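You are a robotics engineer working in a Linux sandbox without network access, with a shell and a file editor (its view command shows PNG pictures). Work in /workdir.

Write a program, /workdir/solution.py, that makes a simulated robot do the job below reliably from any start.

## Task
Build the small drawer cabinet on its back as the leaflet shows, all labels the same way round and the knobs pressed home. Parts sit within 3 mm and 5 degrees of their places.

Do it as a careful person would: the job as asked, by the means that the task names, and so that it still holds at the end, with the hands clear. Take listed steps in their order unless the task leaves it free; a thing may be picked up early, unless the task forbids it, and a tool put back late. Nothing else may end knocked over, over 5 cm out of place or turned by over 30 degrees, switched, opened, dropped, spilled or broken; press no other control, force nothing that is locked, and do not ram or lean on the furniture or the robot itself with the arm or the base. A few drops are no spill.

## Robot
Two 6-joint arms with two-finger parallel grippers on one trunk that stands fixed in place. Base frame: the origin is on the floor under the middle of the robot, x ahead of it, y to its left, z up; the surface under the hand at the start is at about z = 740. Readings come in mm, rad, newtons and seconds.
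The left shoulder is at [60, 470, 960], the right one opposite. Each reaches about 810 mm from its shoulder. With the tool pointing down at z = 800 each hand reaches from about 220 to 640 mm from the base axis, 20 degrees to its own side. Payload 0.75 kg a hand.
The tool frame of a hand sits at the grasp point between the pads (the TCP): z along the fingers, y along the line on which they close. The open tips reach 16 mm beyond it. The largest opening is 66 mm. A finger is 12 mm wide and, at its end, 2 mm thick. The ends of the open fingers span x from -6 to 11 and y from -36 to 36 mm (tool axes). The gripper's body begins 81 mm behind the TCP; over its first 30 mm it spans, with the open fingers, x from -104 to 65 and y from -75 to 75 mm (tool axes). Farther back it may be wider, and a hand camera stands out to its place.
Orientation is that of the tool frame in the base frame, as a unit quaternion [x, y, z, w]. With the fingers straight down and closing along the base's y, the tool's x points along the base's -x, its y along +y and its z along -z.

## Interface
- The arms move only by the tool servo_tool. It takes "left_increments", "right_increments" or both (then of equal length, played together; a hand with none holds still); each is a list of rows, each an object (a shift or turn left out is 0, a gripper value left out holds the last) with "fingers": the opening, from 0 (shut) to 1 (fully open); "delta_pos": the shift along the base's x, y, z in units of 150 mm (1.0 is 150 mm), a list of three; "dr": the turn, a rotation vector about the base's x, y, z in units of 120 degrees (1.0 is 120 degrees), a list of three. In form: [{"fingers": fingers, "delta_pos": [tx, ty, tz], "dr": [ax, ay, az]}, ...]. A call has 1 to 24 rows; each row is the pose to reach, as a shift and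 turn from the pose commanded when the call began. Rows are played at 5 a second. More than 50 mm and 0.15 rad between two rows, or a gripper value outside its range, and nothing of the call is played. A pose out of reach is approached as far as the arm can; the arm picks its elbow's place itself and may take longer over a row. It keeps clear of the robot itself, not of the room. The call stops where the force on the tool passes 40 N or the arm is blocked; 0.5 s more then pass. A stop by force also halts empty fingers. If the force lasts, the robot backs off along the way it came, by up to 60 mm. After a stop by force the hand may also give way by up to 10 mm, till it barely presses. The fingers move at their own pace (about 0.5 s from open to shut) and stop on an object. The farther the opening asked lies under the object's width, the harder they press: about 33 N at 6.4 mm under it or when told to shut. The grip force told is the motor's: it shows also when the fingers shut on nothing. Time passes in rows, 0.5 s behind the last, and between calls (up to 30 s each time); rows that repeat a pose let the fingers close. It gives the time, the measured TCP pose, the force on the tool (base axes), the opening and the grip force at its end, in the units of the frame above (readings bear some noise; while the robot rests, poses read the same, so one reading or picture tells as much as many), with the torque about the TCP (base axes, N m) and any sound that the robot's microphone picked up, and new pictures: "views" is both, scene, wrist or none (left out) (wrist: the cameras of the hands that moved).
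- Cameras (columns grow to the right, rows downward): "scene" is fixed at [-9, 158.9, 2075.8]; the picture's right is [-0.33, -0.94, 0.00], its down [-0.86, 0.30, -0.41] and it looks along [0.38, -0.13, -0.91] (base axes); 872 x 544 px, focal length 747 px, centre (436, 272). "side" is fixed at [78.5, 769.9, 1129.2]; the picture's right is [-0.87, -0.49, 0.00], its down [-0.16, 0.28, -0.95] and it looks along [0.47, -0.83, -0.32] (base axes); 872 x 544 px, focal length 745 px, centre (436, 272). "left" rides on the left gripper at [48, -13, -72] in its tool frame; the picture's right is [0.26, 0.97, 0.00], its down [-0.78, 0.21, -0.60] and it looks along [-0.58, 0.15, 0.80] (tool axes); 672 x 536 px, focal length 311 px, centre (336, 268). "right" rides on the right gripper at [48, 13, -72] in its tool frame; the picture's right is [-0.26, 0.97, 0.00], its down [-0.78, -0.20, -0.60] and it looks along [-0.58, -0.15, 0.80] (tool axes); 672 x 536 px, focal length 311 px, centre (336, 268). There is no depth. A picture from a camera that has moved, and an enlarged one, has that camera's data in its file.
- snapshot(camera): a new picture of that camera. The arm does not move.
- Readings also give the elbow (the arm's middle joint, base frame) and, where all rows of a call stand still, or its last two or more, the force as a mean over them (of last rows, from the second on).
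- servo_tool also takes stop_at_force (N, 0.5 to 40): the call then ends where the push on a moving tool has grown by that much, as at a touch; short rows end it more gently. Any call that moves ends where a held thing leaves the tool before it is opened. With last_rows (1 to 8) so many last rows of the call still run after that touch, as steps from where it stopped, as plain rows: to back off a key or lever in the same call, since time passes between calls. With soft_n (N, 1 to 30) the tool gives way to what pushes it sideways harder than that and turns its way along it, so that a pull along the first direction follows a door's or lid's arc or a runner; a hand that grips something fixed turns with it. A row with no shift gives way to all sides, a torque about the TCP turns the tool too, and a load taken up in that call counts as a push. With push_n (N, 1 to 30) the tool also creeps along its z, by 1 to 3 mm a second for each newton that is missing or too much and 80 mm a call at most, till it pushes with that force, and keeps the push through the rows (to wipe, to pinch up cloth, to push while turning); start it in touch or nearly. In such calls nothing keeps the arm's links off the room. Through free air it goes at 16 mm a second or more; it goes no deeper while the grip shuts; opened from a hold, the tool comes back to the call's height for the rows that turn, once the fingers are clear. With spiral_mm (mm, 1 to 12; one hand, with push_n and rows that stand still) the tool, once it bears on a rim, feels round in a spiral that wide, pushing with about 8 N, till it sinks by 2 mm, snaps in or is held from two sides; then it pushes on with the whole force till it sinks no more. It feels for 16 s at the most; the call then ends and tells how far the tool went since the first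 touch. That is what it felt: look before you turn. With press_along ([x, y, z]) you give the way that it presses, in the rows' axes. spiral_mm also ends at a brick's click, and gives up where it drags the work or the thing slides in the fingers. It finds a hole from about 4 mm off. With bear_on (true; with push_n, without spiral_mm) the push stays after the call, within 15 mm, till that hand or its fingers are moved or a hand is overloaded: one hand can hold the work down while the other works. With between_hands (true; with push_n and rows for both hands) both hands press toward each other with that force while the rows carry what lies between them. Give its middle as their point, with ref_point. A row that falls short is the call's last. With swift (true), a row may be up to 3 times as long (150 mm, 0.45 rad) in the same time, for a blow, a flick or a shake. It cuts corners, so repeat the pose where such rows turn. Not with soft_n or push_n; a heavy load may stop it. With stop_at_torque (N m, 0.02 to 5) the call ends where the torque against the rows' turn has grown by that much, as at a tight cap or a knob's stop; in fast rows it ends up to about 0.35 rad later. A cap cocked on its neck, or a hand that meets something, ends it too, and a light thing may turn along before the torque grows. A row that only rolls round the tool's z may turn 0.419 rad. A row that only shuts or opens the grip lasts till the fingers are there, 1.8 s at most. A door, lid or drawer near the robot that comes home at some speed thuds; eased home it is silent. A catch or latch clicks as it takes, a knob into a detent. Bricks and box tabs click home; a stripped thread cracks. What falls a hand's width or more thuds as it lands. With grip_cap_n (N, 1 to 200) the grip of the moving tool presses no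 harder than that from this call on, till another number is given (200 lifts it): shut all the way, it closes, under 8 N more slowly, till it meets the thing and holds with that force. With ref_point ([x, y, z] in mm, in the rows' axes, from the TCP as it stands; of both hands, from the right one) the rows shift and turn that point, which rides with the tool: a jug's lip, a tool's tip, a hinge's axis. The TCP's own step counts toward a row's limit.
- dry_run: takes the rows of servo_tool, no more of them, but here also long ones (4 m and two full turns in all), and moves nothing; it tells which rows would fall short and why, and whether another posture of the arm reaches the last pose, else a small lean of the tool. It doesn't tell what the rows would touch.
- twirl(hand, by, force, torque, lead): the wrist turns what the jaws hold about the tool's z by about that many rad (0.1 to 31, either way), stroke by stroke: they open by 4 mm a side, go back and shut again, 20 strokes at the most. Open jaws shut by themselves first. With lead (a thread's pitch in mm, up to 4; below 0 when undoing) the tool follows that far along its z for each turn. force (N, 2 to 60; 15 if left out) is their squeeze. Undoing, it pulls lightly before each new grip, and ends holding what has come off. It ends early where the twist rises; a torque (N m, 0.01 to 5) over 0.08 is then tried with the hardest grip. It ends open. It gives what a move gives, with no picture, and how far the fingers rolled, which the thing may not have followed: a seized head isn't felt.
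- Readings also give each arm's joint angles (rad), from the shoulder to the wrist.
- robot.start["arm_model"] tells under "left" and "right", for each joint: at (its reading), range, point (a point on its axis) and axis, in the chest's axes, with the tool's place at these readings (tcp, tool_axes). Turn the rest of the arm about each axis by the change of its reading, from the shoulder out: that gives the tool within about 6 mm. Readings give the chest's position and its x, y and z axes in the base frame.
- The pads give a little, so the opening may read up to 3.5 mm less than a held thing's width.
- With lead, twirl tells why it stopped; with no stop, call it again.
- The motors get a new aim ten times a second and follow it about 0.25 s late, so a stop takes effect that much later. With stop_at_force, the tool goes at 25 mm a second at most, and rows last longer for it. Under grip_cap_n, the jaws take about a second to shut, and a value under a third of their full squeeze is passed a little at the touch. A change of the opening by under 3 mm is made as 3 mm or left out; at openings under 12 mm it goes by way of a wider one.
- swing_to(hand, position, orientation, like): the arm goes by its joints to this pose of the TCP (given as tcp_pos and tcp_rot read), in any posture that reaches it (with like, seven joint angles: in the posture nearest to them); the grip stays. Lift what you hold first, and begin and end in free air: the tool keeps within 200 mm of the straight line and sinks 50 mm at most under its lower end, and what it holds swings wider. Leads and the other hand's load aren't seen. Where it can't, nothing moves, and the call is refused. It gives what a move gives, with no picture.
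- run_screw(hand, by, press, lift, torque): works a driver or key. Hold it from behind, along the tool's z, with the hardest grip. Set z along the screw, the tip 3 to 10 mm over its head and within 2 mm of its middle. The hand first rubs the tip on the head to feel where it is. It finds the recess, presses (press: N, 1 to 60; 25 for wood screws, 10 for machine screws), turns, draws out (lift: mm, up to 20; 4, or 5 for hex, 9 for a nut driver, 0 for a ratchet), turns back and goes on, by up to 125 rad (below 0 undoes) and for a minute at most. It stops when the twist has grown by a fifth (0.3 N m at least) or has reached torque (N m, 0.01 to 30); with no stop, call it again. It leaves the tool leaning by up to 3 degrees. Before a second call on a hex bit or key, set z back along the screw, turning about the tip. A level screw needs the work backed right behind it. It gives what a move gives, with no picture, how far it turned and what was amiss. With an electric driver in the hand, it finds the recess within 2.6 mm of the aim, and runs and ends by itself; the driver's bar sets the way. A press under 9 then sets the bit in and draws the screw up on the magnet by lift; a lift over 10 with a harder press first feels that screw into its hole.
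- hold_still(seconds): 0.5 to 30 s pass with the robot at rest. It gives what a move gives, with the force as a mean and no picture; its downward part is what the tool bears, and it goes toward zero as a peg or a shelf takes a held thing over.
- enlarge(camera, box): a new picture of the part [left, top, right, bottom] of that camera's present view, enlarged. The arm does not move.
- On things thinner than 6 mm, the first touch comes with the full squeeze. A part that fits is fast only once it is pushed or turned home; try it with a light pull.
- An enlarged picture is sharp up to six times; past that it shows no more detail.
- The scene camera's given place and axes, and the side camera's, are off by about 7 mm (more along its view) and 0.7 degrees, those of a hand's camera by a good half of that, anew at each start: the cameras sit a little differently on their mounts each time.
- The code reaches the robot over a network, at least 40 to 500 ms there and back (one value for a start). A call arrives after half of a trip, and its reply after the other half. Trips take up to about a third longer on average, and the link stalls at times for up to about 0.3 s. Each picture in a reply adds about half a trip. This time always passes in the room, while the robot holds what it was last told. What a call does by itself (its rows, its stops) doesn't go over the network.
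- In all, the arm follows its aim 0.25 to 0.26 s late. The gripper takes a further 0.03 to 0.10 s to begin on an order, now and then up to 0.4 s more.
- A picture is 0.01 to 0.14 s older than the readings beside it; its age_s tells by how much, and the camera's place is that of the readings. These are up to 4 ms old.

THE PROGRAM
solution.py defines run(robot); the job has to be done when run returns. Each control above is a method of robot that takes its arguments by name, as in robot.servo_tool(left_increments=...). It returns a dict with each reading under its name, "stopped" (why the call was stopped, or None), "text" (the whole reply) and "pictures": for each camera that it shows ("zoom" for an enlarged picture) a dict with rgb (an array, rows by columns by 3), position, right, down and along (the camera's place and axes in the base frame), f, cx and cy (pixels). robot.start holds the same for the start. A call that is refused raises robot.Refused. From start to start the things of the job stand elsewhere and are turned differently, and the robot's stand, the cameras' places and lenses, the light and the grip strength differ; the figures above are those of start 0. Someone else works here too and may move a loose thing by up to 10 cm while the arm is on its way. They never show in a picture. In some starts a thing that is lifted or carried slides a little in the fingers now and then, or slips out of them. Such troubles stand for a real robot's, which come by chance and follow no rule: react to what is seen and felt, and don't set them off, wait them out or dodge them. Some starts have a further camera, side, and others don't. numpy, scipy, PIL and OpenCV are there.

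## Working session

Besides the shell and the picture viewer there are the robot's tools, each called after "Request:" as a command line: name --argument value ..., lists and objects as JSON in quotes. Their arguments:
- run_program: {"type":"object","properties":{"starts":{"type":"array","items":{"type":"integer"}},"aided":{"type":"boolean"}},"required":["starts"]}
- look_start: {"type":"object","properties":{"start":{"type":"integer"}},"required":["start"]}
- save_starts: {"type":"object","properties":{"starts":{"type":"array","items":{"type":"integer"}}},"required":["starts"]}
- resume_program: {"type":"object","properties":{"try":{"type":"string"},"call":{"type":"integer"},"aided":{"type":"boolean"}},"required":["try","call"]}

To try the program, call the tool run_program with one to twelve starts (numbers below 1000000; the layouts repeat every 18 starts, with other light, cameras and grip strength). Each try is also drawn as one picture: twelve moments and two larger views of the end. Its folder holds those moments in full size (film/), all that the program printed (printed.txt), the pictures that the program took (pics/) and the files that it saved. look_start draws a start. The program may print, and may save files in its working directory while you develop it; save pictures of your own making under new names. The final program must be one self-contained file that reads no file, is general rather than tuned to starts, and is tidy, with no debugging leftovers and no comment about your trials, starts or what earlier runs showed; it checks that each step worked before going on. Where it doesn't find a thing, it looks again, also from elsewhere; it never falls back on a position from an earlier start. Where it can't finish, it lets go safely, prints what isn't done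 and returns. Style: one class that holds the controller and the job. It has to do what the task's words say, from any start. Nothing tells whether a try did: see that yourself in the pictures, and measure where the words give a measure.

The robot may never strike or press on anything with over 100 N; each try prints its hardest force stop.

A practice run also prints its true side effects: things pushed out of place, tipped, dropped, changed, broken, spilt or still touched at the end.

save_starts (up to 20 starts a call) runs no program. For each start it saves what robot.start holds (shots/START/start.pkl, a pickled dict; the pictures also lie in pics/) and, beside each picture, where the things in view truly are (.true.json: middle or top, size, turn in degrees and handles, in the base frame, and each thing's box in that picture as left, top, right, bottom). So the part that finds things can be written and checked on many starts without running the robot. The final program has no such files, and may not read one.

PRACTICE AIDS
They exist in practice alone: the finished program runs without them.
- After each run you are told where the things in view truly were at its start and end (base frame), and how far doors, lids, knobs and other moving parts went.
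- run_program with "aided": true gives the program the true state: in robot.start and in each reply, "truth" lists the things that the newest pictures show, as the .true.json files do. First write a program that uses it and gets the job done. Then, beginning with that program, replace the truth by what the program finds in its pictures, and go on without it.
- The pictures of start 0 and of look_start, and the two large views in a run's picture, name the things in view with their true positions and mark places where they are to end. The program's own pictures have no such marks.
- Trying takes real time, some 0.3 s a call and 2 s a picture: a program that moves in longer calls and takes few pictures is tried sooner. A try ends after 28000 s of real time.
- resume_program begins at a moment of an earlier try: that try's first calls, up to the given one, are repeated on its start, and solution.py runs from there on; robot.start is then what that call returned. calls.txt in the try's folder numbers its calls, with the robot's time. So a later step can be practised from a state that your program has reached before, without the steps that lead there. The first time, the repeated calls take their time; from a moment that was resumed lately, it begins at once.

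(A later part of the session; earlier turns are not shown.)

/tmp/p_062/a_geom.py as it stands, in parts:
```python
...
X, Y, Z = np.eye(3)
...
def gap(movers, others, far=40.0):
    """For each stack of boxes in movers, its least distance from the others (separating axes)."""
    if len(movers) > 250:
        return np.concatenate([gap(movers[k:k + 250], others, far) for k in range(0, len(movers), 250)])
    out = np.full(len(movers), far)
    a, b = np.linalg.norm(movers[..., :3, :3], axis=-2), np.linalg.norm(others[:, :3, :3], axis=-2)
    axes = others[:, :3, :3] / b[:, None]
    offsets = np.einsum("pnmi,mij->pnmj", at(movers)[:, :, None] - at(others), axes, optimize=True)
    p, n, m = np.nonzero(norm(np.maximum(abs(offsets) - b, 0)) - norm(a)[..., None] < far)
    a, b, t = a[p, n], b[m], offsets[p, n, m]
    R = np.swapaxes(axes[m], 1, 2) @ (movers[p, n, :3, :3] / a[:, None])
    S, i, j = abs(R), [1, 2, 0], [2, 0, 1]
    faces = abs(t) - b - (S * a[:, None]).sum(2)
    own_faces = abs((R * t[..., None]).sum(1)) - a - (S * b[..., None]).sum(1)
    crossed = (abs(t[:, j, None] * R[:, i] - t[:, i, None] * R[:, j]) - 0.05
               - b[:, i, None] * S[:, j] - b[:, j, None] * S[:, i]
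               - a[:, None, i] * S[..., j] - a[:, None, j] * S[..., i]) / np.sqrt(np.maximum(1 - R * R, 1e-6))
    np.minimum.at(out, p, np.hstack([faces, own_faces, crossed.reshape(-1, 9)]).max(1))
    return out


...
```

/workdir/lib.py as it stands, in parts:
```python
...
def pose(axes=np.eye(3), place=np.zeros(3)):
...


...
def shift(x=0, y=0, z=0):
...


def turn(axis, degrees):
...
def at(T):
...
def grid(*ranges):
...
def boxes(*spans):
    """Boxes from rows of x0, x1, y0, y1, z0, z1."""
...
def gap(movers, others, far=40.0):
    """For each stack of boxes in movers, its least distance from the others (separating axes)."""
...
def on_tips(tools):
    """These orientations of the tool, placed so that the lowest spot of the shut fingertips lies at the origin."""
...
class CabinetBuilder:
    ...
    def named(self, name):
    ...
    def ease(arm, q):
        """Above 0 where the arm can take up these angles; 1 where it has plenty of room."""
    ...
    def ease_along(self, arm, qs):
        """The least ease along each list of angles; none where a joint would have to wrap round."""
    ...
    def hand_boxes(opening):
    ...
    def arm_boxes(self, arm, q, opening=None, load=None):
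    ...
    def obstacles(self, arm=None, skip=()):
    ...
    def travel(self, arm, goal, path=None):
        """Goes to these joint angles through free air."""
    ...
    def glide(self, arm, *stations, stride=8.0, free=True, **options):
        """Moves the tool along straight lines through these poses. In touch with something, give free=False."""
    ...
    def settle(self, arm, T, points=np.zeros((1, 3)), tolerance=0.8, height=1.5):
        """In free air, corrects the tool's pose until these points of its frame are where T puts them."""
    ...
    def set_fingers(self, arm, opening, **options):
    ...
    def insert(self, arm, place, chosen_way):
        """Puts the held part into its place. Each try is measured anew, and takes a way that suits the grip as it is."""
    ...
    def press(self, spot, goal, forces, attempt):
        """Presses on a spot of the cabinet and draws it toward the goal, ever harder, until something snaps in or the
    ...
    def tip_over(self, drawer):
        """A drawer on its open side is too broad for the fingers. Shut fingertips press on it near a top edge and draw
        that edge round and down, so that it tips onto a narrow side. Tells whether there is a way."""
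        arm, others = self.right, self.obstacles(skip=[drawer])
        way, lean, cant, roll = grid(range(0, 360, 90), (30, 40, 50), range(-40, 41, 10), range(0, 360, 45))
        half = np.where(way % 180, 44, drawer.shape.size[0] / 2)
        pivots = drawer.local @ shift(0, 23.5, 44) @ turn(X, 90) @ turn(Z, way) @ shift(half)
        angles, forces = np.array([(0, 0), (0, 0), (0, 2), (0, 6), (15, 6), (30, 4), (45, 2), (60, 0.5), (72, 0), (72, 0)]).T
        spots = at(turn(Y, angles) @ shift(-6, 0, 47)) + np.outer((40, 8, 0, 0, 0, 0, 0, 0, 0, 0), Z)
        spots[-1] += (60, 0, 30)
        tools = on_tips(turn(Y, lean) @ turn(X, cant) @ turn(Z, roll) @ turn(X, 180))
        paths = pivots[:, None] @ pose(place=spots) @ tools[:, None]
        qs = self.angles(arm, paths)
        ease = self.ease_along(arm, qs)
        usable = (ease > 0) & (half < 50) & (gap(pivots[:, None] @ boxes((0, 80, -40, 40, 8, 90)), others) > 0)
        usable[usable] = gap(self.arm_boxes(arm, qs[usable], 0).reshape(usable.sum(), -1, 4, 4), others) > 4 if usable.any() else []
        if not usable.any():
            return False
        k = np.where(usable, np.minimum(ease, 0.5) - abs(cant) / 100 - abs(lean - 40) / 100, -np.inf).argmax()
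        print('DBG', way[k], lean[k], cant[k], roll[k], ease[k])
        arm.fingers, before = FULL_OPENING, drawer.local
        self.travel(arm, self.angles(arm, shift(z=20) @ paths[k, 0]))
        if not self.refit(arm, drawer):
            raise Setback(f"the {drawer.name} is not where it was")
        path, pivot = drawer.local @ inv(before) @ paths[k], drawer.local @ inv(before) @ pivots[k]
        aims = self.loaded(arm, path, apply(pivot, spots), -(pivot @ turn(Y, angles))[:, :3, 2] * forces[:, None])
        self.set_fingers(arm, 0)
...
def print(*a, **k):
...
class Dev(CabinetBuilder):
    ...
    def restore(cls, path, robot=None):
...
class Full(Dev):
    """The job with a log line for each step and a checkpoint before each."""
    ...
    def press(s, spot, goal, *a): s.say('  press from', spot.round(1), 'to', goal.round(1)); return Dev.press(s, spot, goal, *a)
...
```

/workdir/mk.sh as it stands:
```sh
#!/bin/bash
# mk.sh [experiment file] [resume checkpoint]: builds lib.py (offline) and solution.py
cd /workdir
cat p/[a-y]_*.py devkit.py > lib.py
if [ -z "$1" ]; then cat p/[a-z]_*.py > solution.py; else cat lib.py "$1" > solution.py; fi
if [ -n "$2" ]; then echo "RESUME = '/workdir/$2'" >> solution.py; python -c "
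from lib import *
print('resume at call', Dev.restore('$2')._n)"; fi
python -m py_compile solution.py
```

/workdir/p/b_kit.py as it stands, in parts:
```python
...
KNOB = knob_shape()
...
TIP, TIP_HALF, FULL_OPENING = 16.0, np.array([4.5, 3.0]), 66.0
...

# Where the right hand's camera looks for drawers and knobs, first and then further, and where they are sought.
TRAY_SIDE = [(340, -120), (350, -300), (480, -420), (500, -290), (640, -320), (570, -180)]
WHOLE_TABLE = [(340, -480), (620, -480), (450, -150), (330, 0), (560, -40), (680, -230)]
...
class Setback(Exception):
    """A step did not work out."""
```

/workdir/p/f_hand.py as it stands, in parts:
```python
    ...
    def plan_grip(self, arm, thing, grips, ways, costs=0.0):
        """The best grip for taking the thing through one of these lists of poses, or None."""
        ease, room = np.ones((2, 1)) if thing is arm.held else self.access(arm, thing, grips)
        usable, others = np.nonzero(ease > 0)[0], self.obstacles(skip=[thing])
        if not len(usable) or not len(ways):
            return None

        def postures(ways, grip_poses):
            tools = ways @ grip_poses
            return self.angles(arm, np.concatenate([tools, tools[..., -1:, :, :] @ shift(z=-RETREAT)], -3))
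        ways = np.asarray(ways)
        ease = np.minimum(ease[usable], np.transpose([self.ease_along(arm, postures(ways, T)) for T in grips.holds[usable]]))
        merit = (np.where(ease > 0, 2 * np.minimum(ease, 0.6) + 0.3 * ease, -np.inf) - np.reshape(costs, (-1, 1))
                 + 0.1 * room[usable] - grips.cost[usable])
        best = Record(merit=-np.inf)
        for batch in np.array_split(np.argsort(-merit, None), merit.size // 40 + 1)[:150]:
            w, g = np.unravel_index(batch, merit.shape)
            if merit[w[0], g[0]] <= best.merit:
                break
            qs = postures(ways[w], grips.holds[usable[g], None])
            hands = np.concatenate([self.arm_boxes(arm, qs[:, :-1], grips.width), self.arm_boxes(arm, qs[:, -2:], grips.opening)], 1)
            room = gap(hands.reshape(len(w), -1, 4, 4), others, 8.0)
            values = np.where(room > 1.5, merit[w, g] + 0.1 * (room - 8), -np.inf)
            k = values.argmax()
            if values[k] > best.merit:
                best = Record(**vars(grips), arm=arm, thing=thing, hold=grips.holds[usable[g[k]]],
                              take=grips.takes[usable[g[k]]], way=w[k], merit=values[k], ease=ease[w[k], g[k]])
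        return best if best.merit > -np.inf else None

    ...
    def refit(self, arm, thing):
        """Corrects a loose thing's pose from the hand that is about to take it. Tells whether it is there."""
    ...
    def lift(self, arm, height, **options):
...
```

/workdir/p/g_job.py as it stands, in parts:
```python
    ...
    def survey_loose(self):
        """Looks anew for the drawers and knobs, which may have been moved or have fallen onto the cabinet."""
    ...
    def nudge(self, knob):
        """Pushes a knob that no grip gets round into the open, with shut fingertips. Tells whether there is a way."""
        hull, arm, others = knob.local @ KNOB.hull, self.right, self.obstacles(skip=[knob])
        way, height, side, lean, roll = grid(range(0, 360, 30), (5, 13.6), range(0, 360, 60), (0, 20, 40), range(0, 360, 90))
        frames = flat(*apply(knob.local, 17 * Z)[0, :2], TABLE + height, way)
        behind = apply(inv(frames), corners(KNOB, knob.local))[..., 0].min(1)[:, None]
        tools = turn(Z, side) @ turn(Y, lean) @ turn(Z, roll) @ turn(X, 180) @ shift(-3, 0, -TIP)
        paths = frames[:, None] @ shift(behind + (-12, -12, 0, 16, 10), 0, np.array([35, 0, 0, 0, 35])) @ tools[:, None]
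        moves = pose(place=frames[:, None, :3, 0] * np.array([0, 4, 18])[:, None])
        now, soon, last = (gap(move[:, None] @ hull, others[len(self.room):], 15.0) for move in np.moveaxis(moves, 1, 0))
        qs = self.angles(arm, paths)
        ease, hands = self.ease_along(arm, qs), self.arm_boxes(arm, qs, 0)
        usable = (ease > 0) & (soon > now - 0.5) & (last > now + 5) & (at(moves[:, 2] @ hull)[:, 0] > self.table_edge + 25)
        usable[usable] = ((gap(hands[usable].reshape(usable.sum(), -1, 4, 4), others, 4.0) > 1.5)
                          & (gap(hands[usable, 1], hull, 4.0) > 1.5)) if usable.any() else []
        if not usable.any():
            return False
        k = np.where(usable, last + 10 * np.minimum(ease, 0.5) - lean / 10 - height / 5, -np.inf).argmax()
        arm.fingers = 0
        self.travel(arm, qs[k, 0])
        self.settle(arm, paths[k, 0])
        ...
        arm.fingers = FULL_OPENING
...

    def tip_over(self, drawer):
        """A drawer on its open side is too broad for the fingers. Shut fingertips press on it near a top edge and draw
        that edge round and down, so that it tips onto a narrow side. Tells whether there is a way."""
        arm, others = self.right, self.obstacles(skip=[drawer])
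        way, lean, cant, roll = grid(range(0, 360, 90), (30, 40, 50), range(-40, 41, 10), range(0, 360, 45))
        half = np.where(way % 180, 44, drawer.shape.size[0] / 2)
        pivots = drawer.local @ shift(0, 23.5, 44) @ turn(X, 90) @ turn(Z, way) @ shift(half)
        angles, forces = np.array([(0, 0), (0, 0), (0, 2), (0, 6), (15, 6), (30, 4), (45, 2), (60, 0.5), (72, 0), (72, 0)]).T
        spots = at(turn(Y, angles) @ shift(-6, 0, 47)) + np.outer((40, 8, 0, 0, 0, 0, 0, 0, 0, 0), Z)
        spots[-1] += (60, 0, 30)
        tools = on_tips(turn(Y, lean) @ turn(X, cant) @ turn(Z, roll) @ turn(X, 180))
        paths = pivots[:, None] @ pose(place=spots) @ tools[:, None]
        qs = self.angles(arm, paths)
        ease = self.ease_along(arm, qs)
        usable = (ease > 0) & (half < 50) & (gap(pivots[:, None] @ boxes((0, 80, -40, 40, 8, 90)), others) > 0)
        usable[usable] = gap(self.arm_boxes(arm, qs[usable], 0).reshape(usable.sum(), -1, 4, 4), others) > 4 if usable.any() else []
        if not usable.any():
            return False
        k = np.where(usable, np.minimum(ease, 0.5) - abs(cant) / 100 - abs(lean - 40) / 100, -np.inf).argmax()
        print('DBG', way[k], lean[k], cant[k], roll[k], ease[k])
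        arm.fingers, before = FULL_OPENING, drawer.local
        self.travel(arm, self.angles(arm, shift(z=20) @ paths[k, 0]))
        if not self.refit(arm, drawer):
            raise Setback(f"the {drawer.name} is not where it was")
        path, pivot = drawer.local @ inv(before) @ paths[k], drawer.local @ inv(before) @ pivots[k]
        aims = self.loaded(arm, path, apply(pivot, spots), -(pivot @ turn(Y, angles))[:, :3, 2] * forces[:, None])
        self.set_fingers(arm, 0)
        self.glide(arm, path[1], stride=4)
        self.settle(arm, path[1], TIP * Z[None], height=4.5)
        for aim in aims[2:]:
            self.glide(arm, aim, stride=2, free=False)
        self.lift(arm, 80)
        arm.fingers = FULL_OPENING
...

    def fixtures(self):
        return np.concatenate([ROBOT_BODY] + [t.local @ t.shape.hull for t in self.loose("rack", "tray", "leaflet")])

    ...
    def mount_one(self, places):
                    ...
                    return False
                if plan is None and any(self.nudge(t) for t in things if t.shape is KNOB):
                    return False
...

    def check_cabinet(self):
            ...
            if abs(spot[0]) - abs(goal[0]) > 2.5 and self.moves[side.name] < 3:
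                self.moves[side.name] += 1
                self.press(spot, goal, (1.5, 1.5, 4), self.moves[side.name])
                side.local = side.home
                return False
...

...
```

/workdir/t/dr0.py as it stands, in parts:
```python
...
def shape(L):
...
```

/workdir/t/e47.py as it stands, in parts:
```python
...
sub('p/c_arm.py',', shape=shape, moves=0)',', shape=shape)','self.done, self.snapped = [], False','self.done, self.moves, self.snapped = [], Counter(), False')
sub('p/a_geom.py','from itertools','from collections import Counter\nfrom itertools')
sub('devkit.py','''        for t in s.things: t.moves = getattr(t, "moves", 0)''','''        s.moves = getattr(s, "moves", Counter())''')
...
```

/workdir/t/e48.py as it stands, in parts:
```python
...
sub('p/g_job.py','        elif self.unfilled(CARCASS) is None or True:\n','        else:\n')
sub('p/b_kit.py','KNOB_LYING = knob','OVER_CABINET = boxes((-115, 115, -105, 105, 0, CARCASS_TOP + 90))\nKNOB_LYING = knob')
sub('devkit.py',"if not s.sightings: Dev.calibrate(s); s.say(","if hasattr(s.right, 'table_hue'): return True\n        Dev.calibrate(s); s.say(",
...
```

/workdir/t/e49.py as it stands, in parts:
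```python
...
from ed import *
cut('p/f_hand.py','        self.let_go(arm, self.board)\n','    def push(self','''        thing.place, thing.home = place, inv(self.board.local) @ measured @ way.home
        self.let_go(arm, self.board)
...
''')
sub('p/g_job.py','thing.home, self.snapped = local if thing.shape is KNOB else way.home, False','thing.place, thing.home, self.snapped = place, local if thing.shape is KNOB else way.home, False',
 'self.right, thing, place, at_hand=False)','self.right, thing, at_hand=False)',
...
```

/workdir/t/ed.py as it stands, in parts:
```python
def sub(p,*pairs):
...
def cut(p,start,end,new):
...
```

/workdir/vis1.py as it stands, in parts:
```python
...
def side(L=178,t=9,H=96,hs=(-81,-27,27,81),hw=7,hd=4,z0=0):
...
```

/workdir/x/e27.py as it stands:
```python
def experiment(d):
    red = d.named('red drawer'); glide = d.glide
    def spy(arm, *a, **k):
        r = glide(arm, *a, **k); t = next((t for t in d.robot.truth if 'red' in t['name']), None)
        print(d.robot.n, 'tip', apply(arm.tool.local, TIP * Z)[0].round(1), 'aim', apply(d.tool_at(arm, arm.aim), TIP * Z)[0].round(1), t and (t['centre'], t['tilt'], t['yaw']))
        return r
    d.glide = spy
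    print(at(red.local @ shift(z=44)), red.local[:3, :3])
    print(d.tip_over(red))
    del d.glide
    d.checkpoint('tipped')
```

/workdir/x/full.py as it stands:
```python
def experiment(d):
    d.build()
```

```bash
cd /workdir && cp /tmp/dbg.py ./dbg_tip.py && python dbg_tip.py; rm dbg_tip.py
```

```text
0 land 6.1 [[   0.    -1.    -0. ]
 [ 662.7 -393.4  739.7]]
   20 [(-1.0, -99), (-0.93, -99), (-0.85, -99), (-0.79, -99), (-0.75, -99), (-0.18, -99), (0.55, -10), (0.88, -9), (0.81, -4), (0.12, 10), (-1.38, -99)]
   30 [(-1.07, -99), (-0.98, -99), (-0.91, -99), (-0.86, -99), (-0.83, -99), (-0.67, -99), (0.42, -46), (0.75, -42), (0.98, -31), (0.65, -20), (-0.71, -99)]
   40 [(-1.12, -99), (-1.05, -99), (-0.99, -99), (-0.95, -99), (-0.93, -99), (-0.77, -99), (0.18, -76), (0.56, -68), (0.81, -56), (0.93, -42), (-0.39, -99)]
   50 [(-1.19, -99), (-1.14, -99), (-1.09, -99), (-1.07, -99), (-1.06, -99), (-1.07, -99), (-0.17, -99), (0.31, -93), (0.58, -76), (0.73, -57), (-0.25, -99)]
90 land 9.2 [[   1.     0.     0. ]
 [ 705.8 -349.1  741.3]]
   20 [(-1.02, -99), (-0.92, -99), (-0.84, -99), (-0.78, -99), (-0.74, -99), (-0.73, -99), (-0.74, -99), (-0.77, -99), (-0.84, -99), (-0.92, -99), (-1.04, -99)]
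   30 [(-1.05, -99), (-0.96, -99), (-0.88, -99), (-0.83, -99), (-0.79, -99), (-0.78, -99), (-0.79, -99), (-0.83, -99), (-0.89, -99), (-0.97, -99), (-1.07, -99)]
   40 [(-1.1, -99), (-1.02, -99), (-0.95, -99), (-0.9, -99), (-0.87, -99), (-0.86, -99), (-0.87, -99), (-0.9, -99), (-0.95, -99), (-1.03, -99), (-1.12, -99)]
   50 [(-1.16, -99), (-1.08, -99), (-1.03, -99), (-0.99, -99), (-0.98, -99), (-0.95, -99), (-0.96, -99), (-0.99, -99), (-1.03, -99), (-1.1, -99), (-1.18, -99)]
180 land 0.7 [[  -0.     1.     0. ]
 [ 661.  -306.5  739.8]]
   20 [(0.61, 3), (0.51, 17), (0.16, 19), (-0.67, -99), (-0.77, -99), (-0.75, -99), (-0.75, -99), (-0.79, -99), (-0.85, -99), (-0.92, -99), (-1.07, -99)]
   30 [(0.39, -2), (0.21, 14), (-0.38, -99), (-0.73, -99), (-0.84, -99), (-0.82, -99), (-0.82, -99), (-0.85, -99), (-0.9, -99), (-0.97, -99), (-1.19, -99)]
   40 [(0.16, -7), (-0.18, -99), (-0.91, -99), (-1.0, -99), (-0.94, -99), (-0.92, -99), (-0.92, -99), (-0.94, -99), (-0.98, -99), (-1.03, -99), (-1.32, -99)]
   50 [(-0.07, -99), (-0.73, -99), (-1.02, -99), (-1.12, -99), (-1.07, -99), (-1.04, -99), (-1.03, -99), (-1.04, -99), (-1.07, -99), (-1.12, -99), (-1.47, -99)]
270 land -9.0 [[  -1.    -0.    -0. ]
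 [ 617.9 -350.8  738.2]]
   20 [(0.78, 3), (1.0, 3), (1.0, 3), (0.72, 4), (0.47, 4), (0.69, 4), (1.0, 4), (1.0, 4), (0.78, 3), (0.42, 3), (-0.08, -99)]
   30 [(0.9, 3), (1.0, 3), (1.0, 3), (0.27, 3), (-0.42, -99), (-0.0, -99), (0.76, 3), (1.0, 3), (0.97, 3), (0.63, 3), (0.18, -2)]
   40 [(0.94, 2), (0.98, 3), (0.32, 3), (-0.79, -99), (-1.0, -99), (-0.83, -99), (0.68, 3), (1.0, 3), (1.0, 3), (0.7, 0), (0.25, -10)]
   50 [(0.9, -10), (0.21, -8), (-0.76, -99), (-1.0, -99), (-1.0, -99), (-1.0, -99), (-0.55, -99), (0.57, 0), (1.0, -6), (0.7, -13), (0.27, -21)]
```

```bash
cd /workdir && cat > dbg_tip.py <<'EOF'
from lib import *
self=Full.restore('/workdir/runs/062_start31/ck_0501.pkl')
drawer=self.named('red drawer')
arm, others = self.right, self.obstacles(skip=[drawer])
way, lean, cant, roll = grid(range(0, 360, 180), (0,5,10,15,20,30), range(-50, 51, 10), range(0, 360, 30))
half = np.where(way % 180, 44, drawer.shape.size[0] / 2)
pivots = drawer.local @ shift(0, 23.5, 44) @ turn(X, 90) @ turn(Z, way) @ shift(half)
angles, forces = np.array([(0, 0), (0, 0), (0, 2), (0, 6), (15, 6), (30, 4), (45, 2), (60, 0.5), (68, 0), (68, 0)]).T
spots = at(turn(Y, angles) @ shift(-6, 0, 47)) + np.outer((40, 8, 0, 0, 0, 0, 0, 0, 0, 0), Z)
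spots[-1] += (30, 0, 10)
tools = on_tips(turn(Y, lean) @ turn(X, cant) @ turn(Z, roll) @ turn(X, 180))
paths = pivots[:, None] @ pose(place=spots) @ tools[:, None]
qs = self.angles(arm, paths); ease = self.ease_along(arm, qs)
room=gap(self.arm_boxes(arm, qs, 0).reshape(len(qs), -1, 4, 4), others)
own=gap((pose(place=spots[-2])@tools)[:,None]@self.hand_boxes(0), turn(Y,angles[-1])@boxes((-88,0,-44,44,0,47)))
ownp=gap((pose(place=spots[-2])@tools)[:,None]@np.delete(self.hand_boxes(0),[0,1,2,6,7,8],0), turn(Y,angles[-1])@boxes((-88,0,-44,44,0,47)))
for w in range(0,360,180):
    print(w)
    for l in (0,5,10,15,20,30):
        out=[]
        for c in range(-50,51,10):
            s=np.nonzero((way==w)&(lean==l)&(cant==c)&(ease>0)&(room>3))[0]
            if len(s): k=s[ownp[s].argmax()]; out.append(f'c{c} r{roll[k]} e{ease[k]:.2f} room{room[k]:.0f} own{own[k]:.1f}/{ownp[k]:.1f}')
        print('  ',l,' | '.join(out))
EOF
python dbg_tip.py
```

```text
0
   0 c10 r270 e0.52 room22 own-10.4/-10.4 | c20 r270 e0.93 room22 own-12.6/-12.6 | c30 r270 e0.53 room22 own-15.2/-15.2
   5 c10 r270 e0.53 room22 own-7.7/-7.7 | c20 r270 e0.93 room22 own-10.1/-10.1 | c30 r210 e0.51 room11 own-11.5/-11.5
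   10 c0 r60 e0.01 room22 own-11.3/-11.3 | c10 r270 e0.52 room22 own-6.4/-6.4 | c20 r270 e0.92 room22 own-7.9/-7.9 | c30 r120 e0.53 room21 own-8.3/-8.3
   15 c10 r270 e0.49 room22 own-6.3/-4.5 | c20 r270 e0.89 room22 own-6.4/-6.0 | c30 r120 e0.64 room21 own-5.5/-5.5
   20 c10 r270 e0.44 room17 own-5.9/-2.3 | c20 r270 e0.85 room18 own-6.0/-3.9 | c30 r120 e0.75 room21 own-5.3/-3.7 | c40 r300 e0.09 room21 own-3.8/-3.4
   30 c40 r330 e0.63 room4 own-4.2/-3.4
180
   0 c-50 r150 e0.06 room9 own-18.1/-18.1 | c-40 r180 e0.23 room22 own-15.0/-15.0 | c-30 r90 e0.73 room20 own-15.2/-15.2 | c-20 r90 e0.36 room18 own-12.6/-12.6
   5 c-50 r150 e0.43 room6 own-13.7/-13.7 | c-40 r150 e0.55 room21 own-12.0/-12.0 | c-30 r150 e0.61 room19 own-11.5/-11.5 | c-20 r90 e0.23 room17 own-10.1/-10.1
   10 c-50 r150 e0.68 room4 own-9.2/-9.2 | c-40 r150 e0.71 room20 own-8.0/-8.0 | c-30 r150 e0.51 room19 own-8.0/-8.0 | c-20 r90 e0.07 room17 own-7.9/-7.9
   15 c-50 r60 e0.73 room9 own-5.9/-5.9 | c-40 r150 e0.62 room21 own-4.7/-4.7 | c-30 r150 e0.39 room19 own-6.2/-4.5 | c-20 r330 e0.02 room19 own-7.9/-6.9
   20 c-50 r60 e0.65 room8 own-6.3/-6.3 | c-40 r150 e0.52 room18 own-5.5/-2.5 | c-30 r150 e0.26 room20 own-7.0/-3.2
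   30 c-40 r120 e0.22 room10 own-3.6/-1.1 | c-30 r330 e0.04 room21 own-8.1/-1.8
```

```bash
cd /workdir && rm dbg_tip.py && python - <<'EOF'
import sys; sys.path.insert(0,'t')
from ed import *
sub('p/g_job.py', "grid(range(0, 360, 90), (30, 40, 50), range(-40, 41, 10), range(0, 360, 45))", "grid(range(0, 360, 90), (15, 20, 30), range(-40, 41, 10), range(0, 360, 30))",
"(72, 0), (72, 0)]).T", "(68, 0), (68, 0)]).T", "spots[-1] += (60, 0, 30)", "spots[-1] += (30, 0, 10)",
"np.minimum(ease, 0.5) - abs(cant) / 100 - abs(lean - 40) / 100", "np.minimum(ease, 0.5) + (lean - abs(cant) / 2) / 100")
EOF
./mk.sh x/e27.py runs/062_start31/ck_0501.pkl; python - <<'EOF'
from lib import *
d=Full.restore('/workdir/runs/062_start31/ck_0501.pkl')
red=d.named('red drawer')
try: print(d.tip_over(red))
except Exception as e: print(repr(e))
EOF
```

```text
resume at call 501
DBG 0 20 10 0 0.512359368263146
AttributeError("'types.SimpleNamespace' object has no attribute 'servo_tool'")
```

Request:
resume_program --try "062_start31" --call 501 --aided true

```text
start 31: the program ran to its end; ended at 1343 s after 35 calls; force stops 0; side effects: none; picture: runs/063_start31/film.png
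truly, at the start (base frame, mm): grooved back board middle [532.0, 3.0, 746.0], turned 8.0 degrees; housed side panel middle [489.0, 348.0, 796.0], turned -1.0 degrees; housed side panel middle [486.0, 204.0, 796.0], turned -1.0 degrees; slotted panel middle [487.0, 240.0, 792.0], turned -1.0 degrees; short upright middle [488.0, 312.0, 792.0], turned -1.0 degrees; plain panel middle [490.0, 384.0, 792.0], turned -1.0 degrees; plain panel middle [488.0, 276.0, 792.0], turned -1.0 degrees; plain panel middle [486.0, 168.0, 792.0], turned -1.0 degrees; red drawer box middle [665.0, -344.0, 763.0], turned -88.0 degrees; yellow drawer box middle [378.0, -95.0, 763.0], turned -180.0 degrees; green drawer box middle [424.0, -295.0, 796.0], turned 0.0 degrees; blue drawer box middle [545.0, -248.0, 796.0], turned 17.0 degrees; wide drawer box middle [485.0, -380.0, 796.0], turned 0.0 degrees; wooden knob middle [332.0, -195.0, 758.0], turned 90.0 degrees; wooden knob middle [332.0, -245.0, 758.0], turned 90.0 degrees; wooden knob middle [332.0, -295.0, 758.0], turned 90.0 degrees
truly, at the end (base frame, mm): grooved back board middle [353.0, 31.0, 746.0], turned 79.0 degrees; housed side panel middle [335.0, -64.0, 792.0], turned -11.0 degrees; housed side panel middle [371.0, 125.0, 792.0], turned 169.0 degrees; slotted panel middle [379.0, 27.0, 796.0], turned -101.0 degrees; short upright middle [379.0, 27.0, 796.0], turned -11.0 degrees; plain panel middle [273.0, 46.0, 796.0], turned -101.0 degrees; plain panel middle [326.0, 36.0, 796.0], turned -101.0 degrees; plain panel middle [432.0, 16.0, 796.0], turned -101.0 degrees; red drawer box middle [666.0, -386.0, 783.0], turned 144.0 degrees; yellow drawer box middle [398.0, -26.0, 796.0], turned -101.0 degrees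; green drawer box middle [361.0, 78.0, 796.0], turned -101.0 degrees; blue drawer box middle [344.0, -14.0, 796.0], turned -101.0 degrees; wide drawer box middle [299.0, 41.0, 796.0], turned -101.0 degrees; wooden knob middle [332.0, -195.0, 758.0], turned 90.0 degrees; wooden knob middle [332.0, -245.0, 758.0], turned 90.0 degrees; wooden knob middle [332.0, -295.0, 758.0], turned 90.0 degrees
[ 661.04 -350.    763.25] [[ 0.02  0.04  1.  ]
 [-1.    0.    0.02]
 [-0.   -1.    0.04]]
DBG 0 20 10 0 0.512359368263146
505 tip [ 662.4 -377.   796.2] aim [ 662.4 -377.   796.2] ([665.0, -344.0, 763.0], 89, -88.0)
506 tip [ 664.7 -380.8  796.6] aim [ 664.7 -380.8  796.6] ([665.0, -344.0, 763.0], 89, -88.0)
507 tip [ 664.  -380.5  795.5] aim [ 664.  -380.5  795.5] ([665.0, -344.0, 763.0], 89, -88.0)
508 tip [ 665.5 -377.9  801.1] aim [ 665.5 -377.9  801.1] ([665.0, -344.0, 763.0], 89, -88.0)
509 tip [ 662.5 -379.2  795.4] aim [ 662.5 -379.2  795.4] ([665.0, -344.0, 763.0], 89, -88.0)
510 tip [ 662.7 -379.7  790.3] aim [ 661.8 -381.8  784.2] ([665.0, -344.0, 763.0], 89, -88.0)
511 tip [ 662.9 -379.8  789.8] aim [ 657.6 -386.3  775.4] ([665.0, -344.0, 763.0], 89, -88.0)
512 tip [ 662.7 -379.8  790.5] aim [ 656.3 -380.6  777.5] ([665.0, -344.0, 763.0], 89, -88.0)
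513 tip [ 662.3 -380.1  790.4] aim [ 658.8 -384.7  780. ] ([665.0, -344.0, 763.0], 89, -88.0)
514 tip [ 666.7 -403.5  787.9] aim [ 662.3 -399.8  777.7] ([666.0, -359.0, 780.0], 89, -88.0)
515 tip [ 668.2 -419.7  773.3] aim [ 664.8 -418.6  770.4] ([666.0, -386.0, 783.0], 90, 144.0)
516 tip [ 667.7 -426.8  767.4] aim [ 665.6 -426.9  764.9] ([666.0, -386.0, 783.0], 90, 144.0)
517 tip [ 665.  -457.9  773.4] aim [ 665.8 -456.9  774.9] ([666.0, -386.0, 783.0], 90, 144.0)
518 tip [ 665.3 -457.9  852.9] aim [ 665.3 -457.9  852.9] ([666.0, -386.0, 783.0], 90, 144.0)
True
done 11 of 17; calls 536 cpu 8
```

```bash
cd /workdir && python - <<'EOF'
import sys; sys.path.insert(0,'t')
from ed import *
cut('p/g_job.py', "    def tip_over(self, drawer):", "    def fixtures(self):", '''    def tip_over(self, drawer):
        """A drawer on its open side is too broad for the fingers. Shut fingertips press on it near a top edge and draw
        that edge outward and down, so that it tips onto a narrow side. Tells whether there is a way."""
        arm, others, a = self.right, self.obstacles(skip=[drawer]), drawer.shape.size[0] / 2
        way, lean, cant, roll = grid(range(0, 360, 90), (15, 20, 30), range(-40, 41, 10), range(0, 360, 30))
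        half = np.where(way % 180, 44, a)
        edges = shift(0, -23.5, 44) @ turn(X, 90) @ turn(Z, way) @ shift(half)
        paths = edges[:, None] @ TIPPING @ on_tips(turn(Y, lean) @ turn(X, cant) @ turn(Z, roll) @ turn(X, 180))[:, None]
        qs = self.angles(arm, drawer.local @ paths)
        ease = self.ease_along(arm, qs)
        landing = gap(drawer.local @ edges[:, None] @ boxes((0, 80, -a, a, -39, 45)), others)
        usable = (drawer.local[2, 1] < -0.9) & (half < 50) & (ease > 0) & (landing > 0)
        usable[usable] = self.clear_of(self.arm_boxes(arm, qs[usable], 0), others) > 4
        if not usable.any():
            return False
        merit = np.minimum(ease, 0.5) + (lean - abs(cant) / 2) / 100 + 0.05 * self.random.random(len(ease))
        path, arm.fingers = paths[np.where(usable, merit, -np.inf).argmax()], FULL_OPENING
        self.travel(arm, self.angles(arm, drawer.local @ path[0]))
        if not self.refit(arm, drawer):
            raise Setback(f"the {drawer.name} is not where it was")
        path = drawer.local @ path
        self.set_fingers(arm, 0)
        self.glide(arm, path[1], stride=4)
        self.settle(arm, path[1], TIP * Z[None], height=4.5)
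        self.glide(arm, path[2], stride=2, free=False)
        self.glide(arm, *path[3:], stride=2, free=False)
        self.lift(arm, 80)
        arm.fingers = FULL_OPENING
        self.survey_loose()
        return True

''')
sub('p/g_job.py', "self.clear_of(self.arm_boxes(arm, qs[usable], 0), others) > 4", "gap(self.arm_boxes(arm, qs[usable], 0).reshape(-1, len(TIPPING) * ARM_BOXES, 4, 4), others) > 4")
sub('p/g_job.py', "gap(self.arm_boxes(arm, qs[usable], 0).reshape(-1, len(TIPPING) * ARM_BOXES, 4, 4), others) > 4", "gap(self.arm_boxes(arm, qs[usable], 0), others) > 4 if usable.any() else []")
sub('p/g_job.py', "any(self.nudge(t) for t in things if t.shape is KNOB)", "any(self.nudge(t) if t.shape is KNOB else self.tip_over(t) for t in things)")
sub('p/b_kit.py', '''
# Where the right hand's camera looks''', '''# The fingertips' aims in tipping a drawer over, counted outward and upward from its top edge.
TIPPING = shift(np.array([-6, -6, -6, 16, 35, 42, 72]), 0, np.array([55, 8, -11, -11, -18, -24, -14]))

# Where the right hand's camera looks''')
sub('p/a_geom.py', '''    if len(movers) > 250:
        return np.concatenate([gap(movers[k:k + 250], others, far) for k in range(0, len(movers), 250)])
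    out = np.full(len(movers), far)
''', '''    if len(movers) > 250:
        return np.concatenate([gap(movers[k:k + 250], others, far) for k in range(0, len(movers), 250)])
    out = np.full(len(movers), far)
    if not len(movers):
        return out
    movers = movers.reshape(len(movers), -1, 4, 4)
''')
sub('p/g_job.py', "gap(self.arm_boxes(arm, qs[usable], 0), others) > 4 if usable.any() else []", "gap(self.arm_boxes(arm, qs[usable], 0), others) > 4")
sub('p/g_job.py', '''        usable[usable] = ((gap(hands[usable].reshape(usable.sum(), -1, 4, 4), others, 4.0) > 1.5)
                          & (gap(hands[usable, 1], hull, 4.0) > 1.5)) if usable.any() else []
''', '''        usable[usable] = np.minimum(gap(hands[usable], others, 4.0), gap(hands[usable, 1], hull, 4.0)) > 1.5
''')
sub('p/f_hand.py', "gap(hands.reshape(len(w), -1, 4, 4), others, 8.0)", "gap(hands, others, 8.0)")
EOF
grep -n "gap(" p/*.py | cut -c1-170; sed -n '/def tip_over/,/def fixtures/p' p/g_job.py
```

```text
p/a_geom.py:108:def gap(movers, others, far=40.0):
p/a_geom.py:111:        return np.concatenate([gap(movers[k:k + 250], others, far) for k in range(0, len(movers), 250)])
p/c_arm.py:147:        return gap(self.arm_boxes(arm, qs, load=self.load(arm)), self.obstacles(arm))
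p/c_arm.py:277:        if not other.held and gap(self.arm_boxes(arm, qs, load=self.load(arm)), self.arm_boxes(other, other.q)).min() < distance:
p/e_find.py:231:                          if gap(T @ shift(z=-3) @ SPECK[None], taken)[0] > 0 and self.off_leaflet(at(T))[0]]
p/f_hand.py:11:        own = np.minimum(gap(tools[:, None] @ (PALM if thing is self.board else hand), thing.shape.solid),
p/f_hand.py:12:                         gap((tools @ back)[:, None] @ self.hand_boxes(FULL_OPENING), thing.shape.hull) - 2)
p/f_hand.py:19:                room[some] = np.minimum(room[some], gap(boxes_of(some), others, 8.0))
p/f_hand.py:43:            room = gap(hands, others, 8.0)
p/f_hand.py:120:            if gap(self.world(arm.held) @ arm.held.shape.hull[None], self.obstacles(arm))[0] < 2:
p/g_job.py:106:        level |= gap(hulls[:, None], self.tray.local @ TRAY.hull) > 15
p/g_job.py:108:        room = gap(hulls[:, None], others)
p/g_job.py:178:        now, soon, last = (gap(move[:, None] @ hull, others[len(self.room):], 15.0) for move in np.moveaxis(moves, 1, 0))
p/g_job.py:182:        usable[usable] = np.minimum(gap(hands[usable], others, 4.0), gap(hands[usable, 1], hull, 4.0)) > 1.5
p/g_job.py:206:        landing = gap(drawer.local @ edges[:, None] @ boxes((0, 80, -a, a, -39, 45)), others)
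p/g_job.py:208:        usable[usable] = gap(self.arm_boxes(arm, qs[usable], 0), others) > 4
p/g_job.py:233:        needed = min(gap(start @ BOARD.hull[None], self.fixtures())[0] - 1, 8)
p/g_job.py:238:            if gap(way[:, None] @ BOARD.hull, self.fixtures()).min() >= needed and at(way)[:, 0].min() > self.table_edge + 55:
p/g_job.py:247:        usable = (gap(sites[:, None] @ BOARD.hull, self.fixtures()) > 13) & (overhang < 66)
p/g_job.py:310:                      and gap(t.local @ t.shape.hull[None], swept)[0] < (3 if there else 10)]
    def tip_over(self, drawer):
        """A drawer on its open side is too broad for the fingers. Shut fingertips press on it near a top edge and draw
        that edge outward and down, so that it tips onto a narrow side. Tells whether there is a way."""
        arm, others, a = self.right, self.obstacles(skip=[drawer]), drawer.shape.size[0] / 2
        way, lean, cant, roll = grid(range(0, 360, 90), (15, 20, 30), range(-40, 41, 10), range(0, 360, 30))
        half = np.where(way % 180, 44, a)
        edges = shift(0, -23.5, 44) @ turn(X, 90) @ turn(Z, way) @ shift(half)
        paths = edges[:, None] @ TIPPING @ on_tips(turn(Y, lean) @ turn(X, cant) @ turn(Z, roll) @ turn(X, 180))[:, None]
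        qs = self.angles(arm, drawer.local @ paths)
        ease = self.ease_along(arm, qs)
        landing = gap(drawer.local @ edges[:, None] @ boxes((0, 80, -a, a, -39, 45)), others)
        usable = (drawer.local[2, 1] < -0.9) & (half < 50) & (ease > 0) & (landing > 0)
        usable[usable] = gap(self.arm_boxes(arm, qs[usable], 0), others) > 4
        if not usable.any():
            return False
        merit = np.minimum(ease, 0.5) + (lean - abs(cant) / 2) / 100 + 0.05 * self.random.random(len(ease))
        path, arm.fingers = paths[np.where(usable, merit, -np.inf).argmax()], FULL_OPENING
        self.travel(arm, self.angles(arm, drawer.local @ path[0]))
        if not self.refit(arm, drawer):
            raise Setback(f"the {drawer.name} is not where it was")
        path = drawer.local @ path
        self.set_fingers(arm, 0)
        self.glide(arm, path[1], stride=4)
        self.settle(arm, path[1], TIP * Z[None], height=4.5)
        self.glide(arm, path[2], stride=2, free=False)
        self.glide(arm, *path[3:], stride=2, free=False)
        self.lift(arm, 80)
        arm.fingers = FULL_OPENING
        self.survey_loose()
        return True

    def fixtures(self):
```

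```bash
cd /workdir && python - <<'EOF'
import sys; sys.path.insert(0,'t')
from ed import *
sub('p/g_job.py', '''                self.moves[side.name] += 1
                self.press(spot, goal, (1.5, 1.5, 4), self.moves[side.name])
''', '''                self.press(spot, goal - 5 * self.moves[side.name] * np.sign(goal[0]) * X, (1.5, 1.5, 4), 0)
                self.moves[side.name] += 1
''')
EOF
./mk.sh x/full.py runs/062_start31/ck_0501.pkl
```

```text
resume at call 501
```

Request:
resume_program --try "062_start31" --call 501 --aided true

```text
start 31: the program ran to its end; ended at 1903 s after 299 calls; force stops 0; side effects: none; picture: runs/064_start31/film.png
truly, at the start (base frame, mm): grooved back board middle [532.0, 3.0, 746.0], turned 8.0 degrees; housed side panel middle [489.0, 348.0, 796.0], turned -1.0 degrees; housed side panel middle [486.0, 204.0, 796.0], turned -1.0 degrees; slotted panel middle [487.0, 240.0, 792.0], turned -1.0 degrees; short upright middle [488.0, 312.0, 792.0], turned -1.0 degrees; plain panel middle [490.0, 384.0, 792.0], turned -1.0 degrees; plain panel middle [488.0, 276.0, 792.0], turned -1.0 degrees; plain panel middle [486.0, 168.0, 792.0], turned -1.0 degrees; red drawer box middle [665.0, -344.0, 763.0], turned -88.0 degrees; yellow drawer box middle [378.0, -95.0, 763.0], turned -180.0 degrees; green drawer box middle [424.0, -295.0, 796.0], turned 0.0 degrees; blue drawer box middle [545.0, -248.0, 796.0], turned 17.0 degrees; wide drawer box middle [485.0, -380.0, 796.0], turned 0.0 degrees; wooden knob middle [332.0, -195.0, 758.0], turned 90.0 degrees; wooden knob middle [332.0, -245.0, 758.0], turned 90.0 degrees; wooden knob middle [332.0, -295.0, 758.0], turned 90.0 degrees
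truly, at the end (base frame, mm): grooved back board middle [353.0, 31.0, 746.0], turned 79.0 degrees; housed side panel middle [335.0, -63.0, 792.0], turned -11.0 degrees; housed side panel middle [371.0, 125.0, 792.0], turned 169.0 degrees; slotted panel middle [379.0, 26.0, 796.0], turned -101.0 degrees; short upright middle [379.0, 26.0, 796.0], turned -10.0 degrees; plain panel middle [273.0, 46.0, 796.0], turned -101.0 degrees; plain panel middle [326.0, 36.0, 796.0], turned -101.0 degrees; plain panel middle [433.0, 16.0, 796.0], turned -101.0 degrees; red drawer box middle [415.0, 67.0, 796.0], turned -100.0 degrees; yellow drawer box middle [397.0, -25.0, 796.0], turned -100.0 degrees; green drawer box middle [361.0, 77.0, 796.0], turned -101.0 degrees; blue drawer box middle [343.0, -16.0, 796.0], turned -101.0 degrees; wide drawer box middle [300.0, 42.0, 796.0], turned -101.0 degrees; wooden knob middle [300.0, 42.0, 846.0], turned -28.0 degrees; wooden knob middle [361.0, 77.0, 846.0], turned -163.0 degrees; wooden knob middle [343.0, -16.0, 846.0], turned -131.0 degrees
done 17 of 17; calls 800 cpu 41
```

```bash
cd /workdir; rm -rf /tmp/p_064; cp -r p /tmp/p_064; cut -c1-180 runs/064_start31/log.txt | head -30; ./mk.sh x/full.py runs/062_start37/ck_0787.pkl
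```

```text
[501 t=1278] CK 11 done
[503 t=1283]   refit drawer True 0.79 [-0.7  0.7  0.5 -0.3 -0.  -0.1]
[531 t=1334] loose: red(620,-387,0.0) kno(327,-398,1.0) kno(327,-348,1.0) kno(328,-298,1.0) kno(329,-248,1.0) kno(329,-197,1.0)
[531 t=1334] CK 11 done
[531 t=1334] take red drawer right merit 3.1 lean 30 [ 620. -387.  784.] for -
[534 t=1357]   refit drawer True 0.86 [ 0.2 -0.2  1.3  0.2  0.  -0.2]
[537 t=1363]   taken: open 43.3 moved [ 0.3  0.5  2.3  0.1  0.  -0.1]
[539 t=1365] set down [ 435. -277.  796.] [ 0.5  -0.87  0.  ]
[544 t=1376] CK 11 done
[544 t=1376] take red drawer right merit 4.1 lean 50 [ 435. -277.  796.] for -
[547 t=1389]   refit drawer True 0.97 [ 0.6  1.  -1.3  0.7 -0.4 -0.1]
[551 t=1396]   taken: open 46.5 moved [ 1.9  0.5 -1.9  0.9 -0.4 -0.3]
[553 t=1398] set down [ 437. -315.  752.] [0. 0. 1.]
[559 t=1414] CK 11 done
[559 t=1414] take red drawer right merit 1.4 lean 25 [ 437. -315.  752.] for [-47.  54.  12.]
[562 t=1423]   refit drawer True 0.99 [-0.7  1.5 -0.5  0.   0.2  0.2]
[565 t=1428]   taken: open 46.4 moved [-1.   2.2 -1.5  0.2  0.2  0.2]
[570 t=1440]   watch: board [-2.  -0.2 -0.1  0.  -0.  -0.1] held [-0.6 -0.   1.  -0.3  0.1  0.1] 0.89 180
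[580 t=1471]   lead_in True [-0.8  0.5 16.2  0.2  0.5 -0.1]
[584 t=1476]   misplaced 1.4 1.0 90 [-0.6  0.7 -0.6 -0.1 -0.2 -0. ]
[584 t=1476] CK 12 done
[584 t=1476] take knob right merit 1.9 lean 15 [ 329. -197.  746.] for [  0. -54.  94.]
[586 t=1482]   refit knob True 0.63 [-1.9  0.8  0.   0.   0.   0. ]
[591 t=1490]   taken: open 16.5 moved [-3.3  1.1 -1.3 -0.1  0.2  0.1]
[604 t=1513]   watch: board [-0.   0.2 -0.2  0.1  0.1  0.1] held [ 4.6 -0.3  2.1 -1.6 -0.9  0. ] 0.86 229
[614 t=1536]   lead_in True [-1.3 -0.5  1.1 -0.1  0.5  0. ]
[616 t=1540]   press from [  1.1 -54.  118.9] to [  1.1 -54.  118.9]
[621 t=1547]   pressing [300.  41. 875.] right lean 0.0 board [ 0.3 -0.1  0.4  0.1 -0.  -0.1]
[624 t=1555]   press True
[624 t=1555] CK 13 done
resume at call 787
```

Request:
resume_program --try "062_start37" --call 787 --aided true

```text
start 37: the program ran to its end; ended at 1968 s after 68 calls; force stops 0; side effects: none; picture: runs/065_start37/film.png
truly, at the start (base frame, mm): grooved back board middle [434.0, -117.0, 746.0], turned -1.0 degrees; housed side panel middle [441.0, 247.0, 796.0], turned -6.0 degrees; housed side panel middle [426.0, 104.0, 796.0], turned -6.0 degrees; slotted panel middle [430.0, 140.0, 792.0], turned -6.0 degrees; short upright middle [437.0, 211.0, 792.0], turned -6.0 degrees; plain panel middle [444.0, 283.0, 792.0], turned -6.0 degrees; plain panel middle [433.0, 175.0, 792.0], turned -6.0 degrees; plain panel middle [423.0, 68.0, 792.0], turned -6.0 degrees; red drawer box middle [493.0, -405.0, 796.0], turned -4.0 degrees; yellow drawer box middle [378.0, -311.0, 796.0], turned 176.0 degrees; green drawer box middle [372.0, -396.0, 796.0], turned -4.0 degrees; blue drawer box middle [509.0,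 -315.0, 796.0], turned 80.0 degrees; wide drawer box middle [426.0, -485.0, 796.0], turned -4.0 degrees; wooden knob middle [287.0, -289.0, 758.0], turned 86.0 degrees; wooden knob middle [284.0, -339.0, 758.0], turned 86.0 degrees; wooden knob middle [280.0, -389.0, 758.0], turned 86.0 degrees
truly, at the end (base frame, mm): grooved back board middle [342.0, -58.0, 746.0], turned -11.0 degrees; housed side panel middle [438.0, -76.0, 792.0], turned 79.0 degrees; housed side panel middle [247.0, -40.0, 792.0], turned -101.0 degrees; slotted panel middle [348.0, -31.0, 796.0], turned -11.0 degrees; short upright middle [347.0, -31.0, 796.0], turned -101.0 degrees; plain panel middle [358.0, 22.0, 796.0], turned 169.0 degrees; plain panel middle [337.0, -84.0, 796.0], turned -11.0 degrees; plain panel middle [327.0, -137.0, 796.0], turned 169.0 degrees; red drawer box middle [306.0, 6.0, 796.0], turned -11.0 degrees; yellow drawer box middle [398.0, -13.0, 796.0], turned -11.0 degrees; green drawer box middle [297.0, -48.0, 796.0], turned -11.0 degrees; blue drawer box middle [388.0, -66.0, 796.0], turned -11.0 degrees; wide drawer box middle [332.0, -111.0, 796.0], turned -11.0 degrees; wooden knob middle [332.0, -111.0, 846.0], turned 94.0 degrees; wooden knob middle [297.0, -48.0, 846.0], turned -77.0 degrees; wooden knob middle [388.0, -66.0, 846.0], turned -46.0 degrees
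done 17 of 17; calls 855 cpu 11
```

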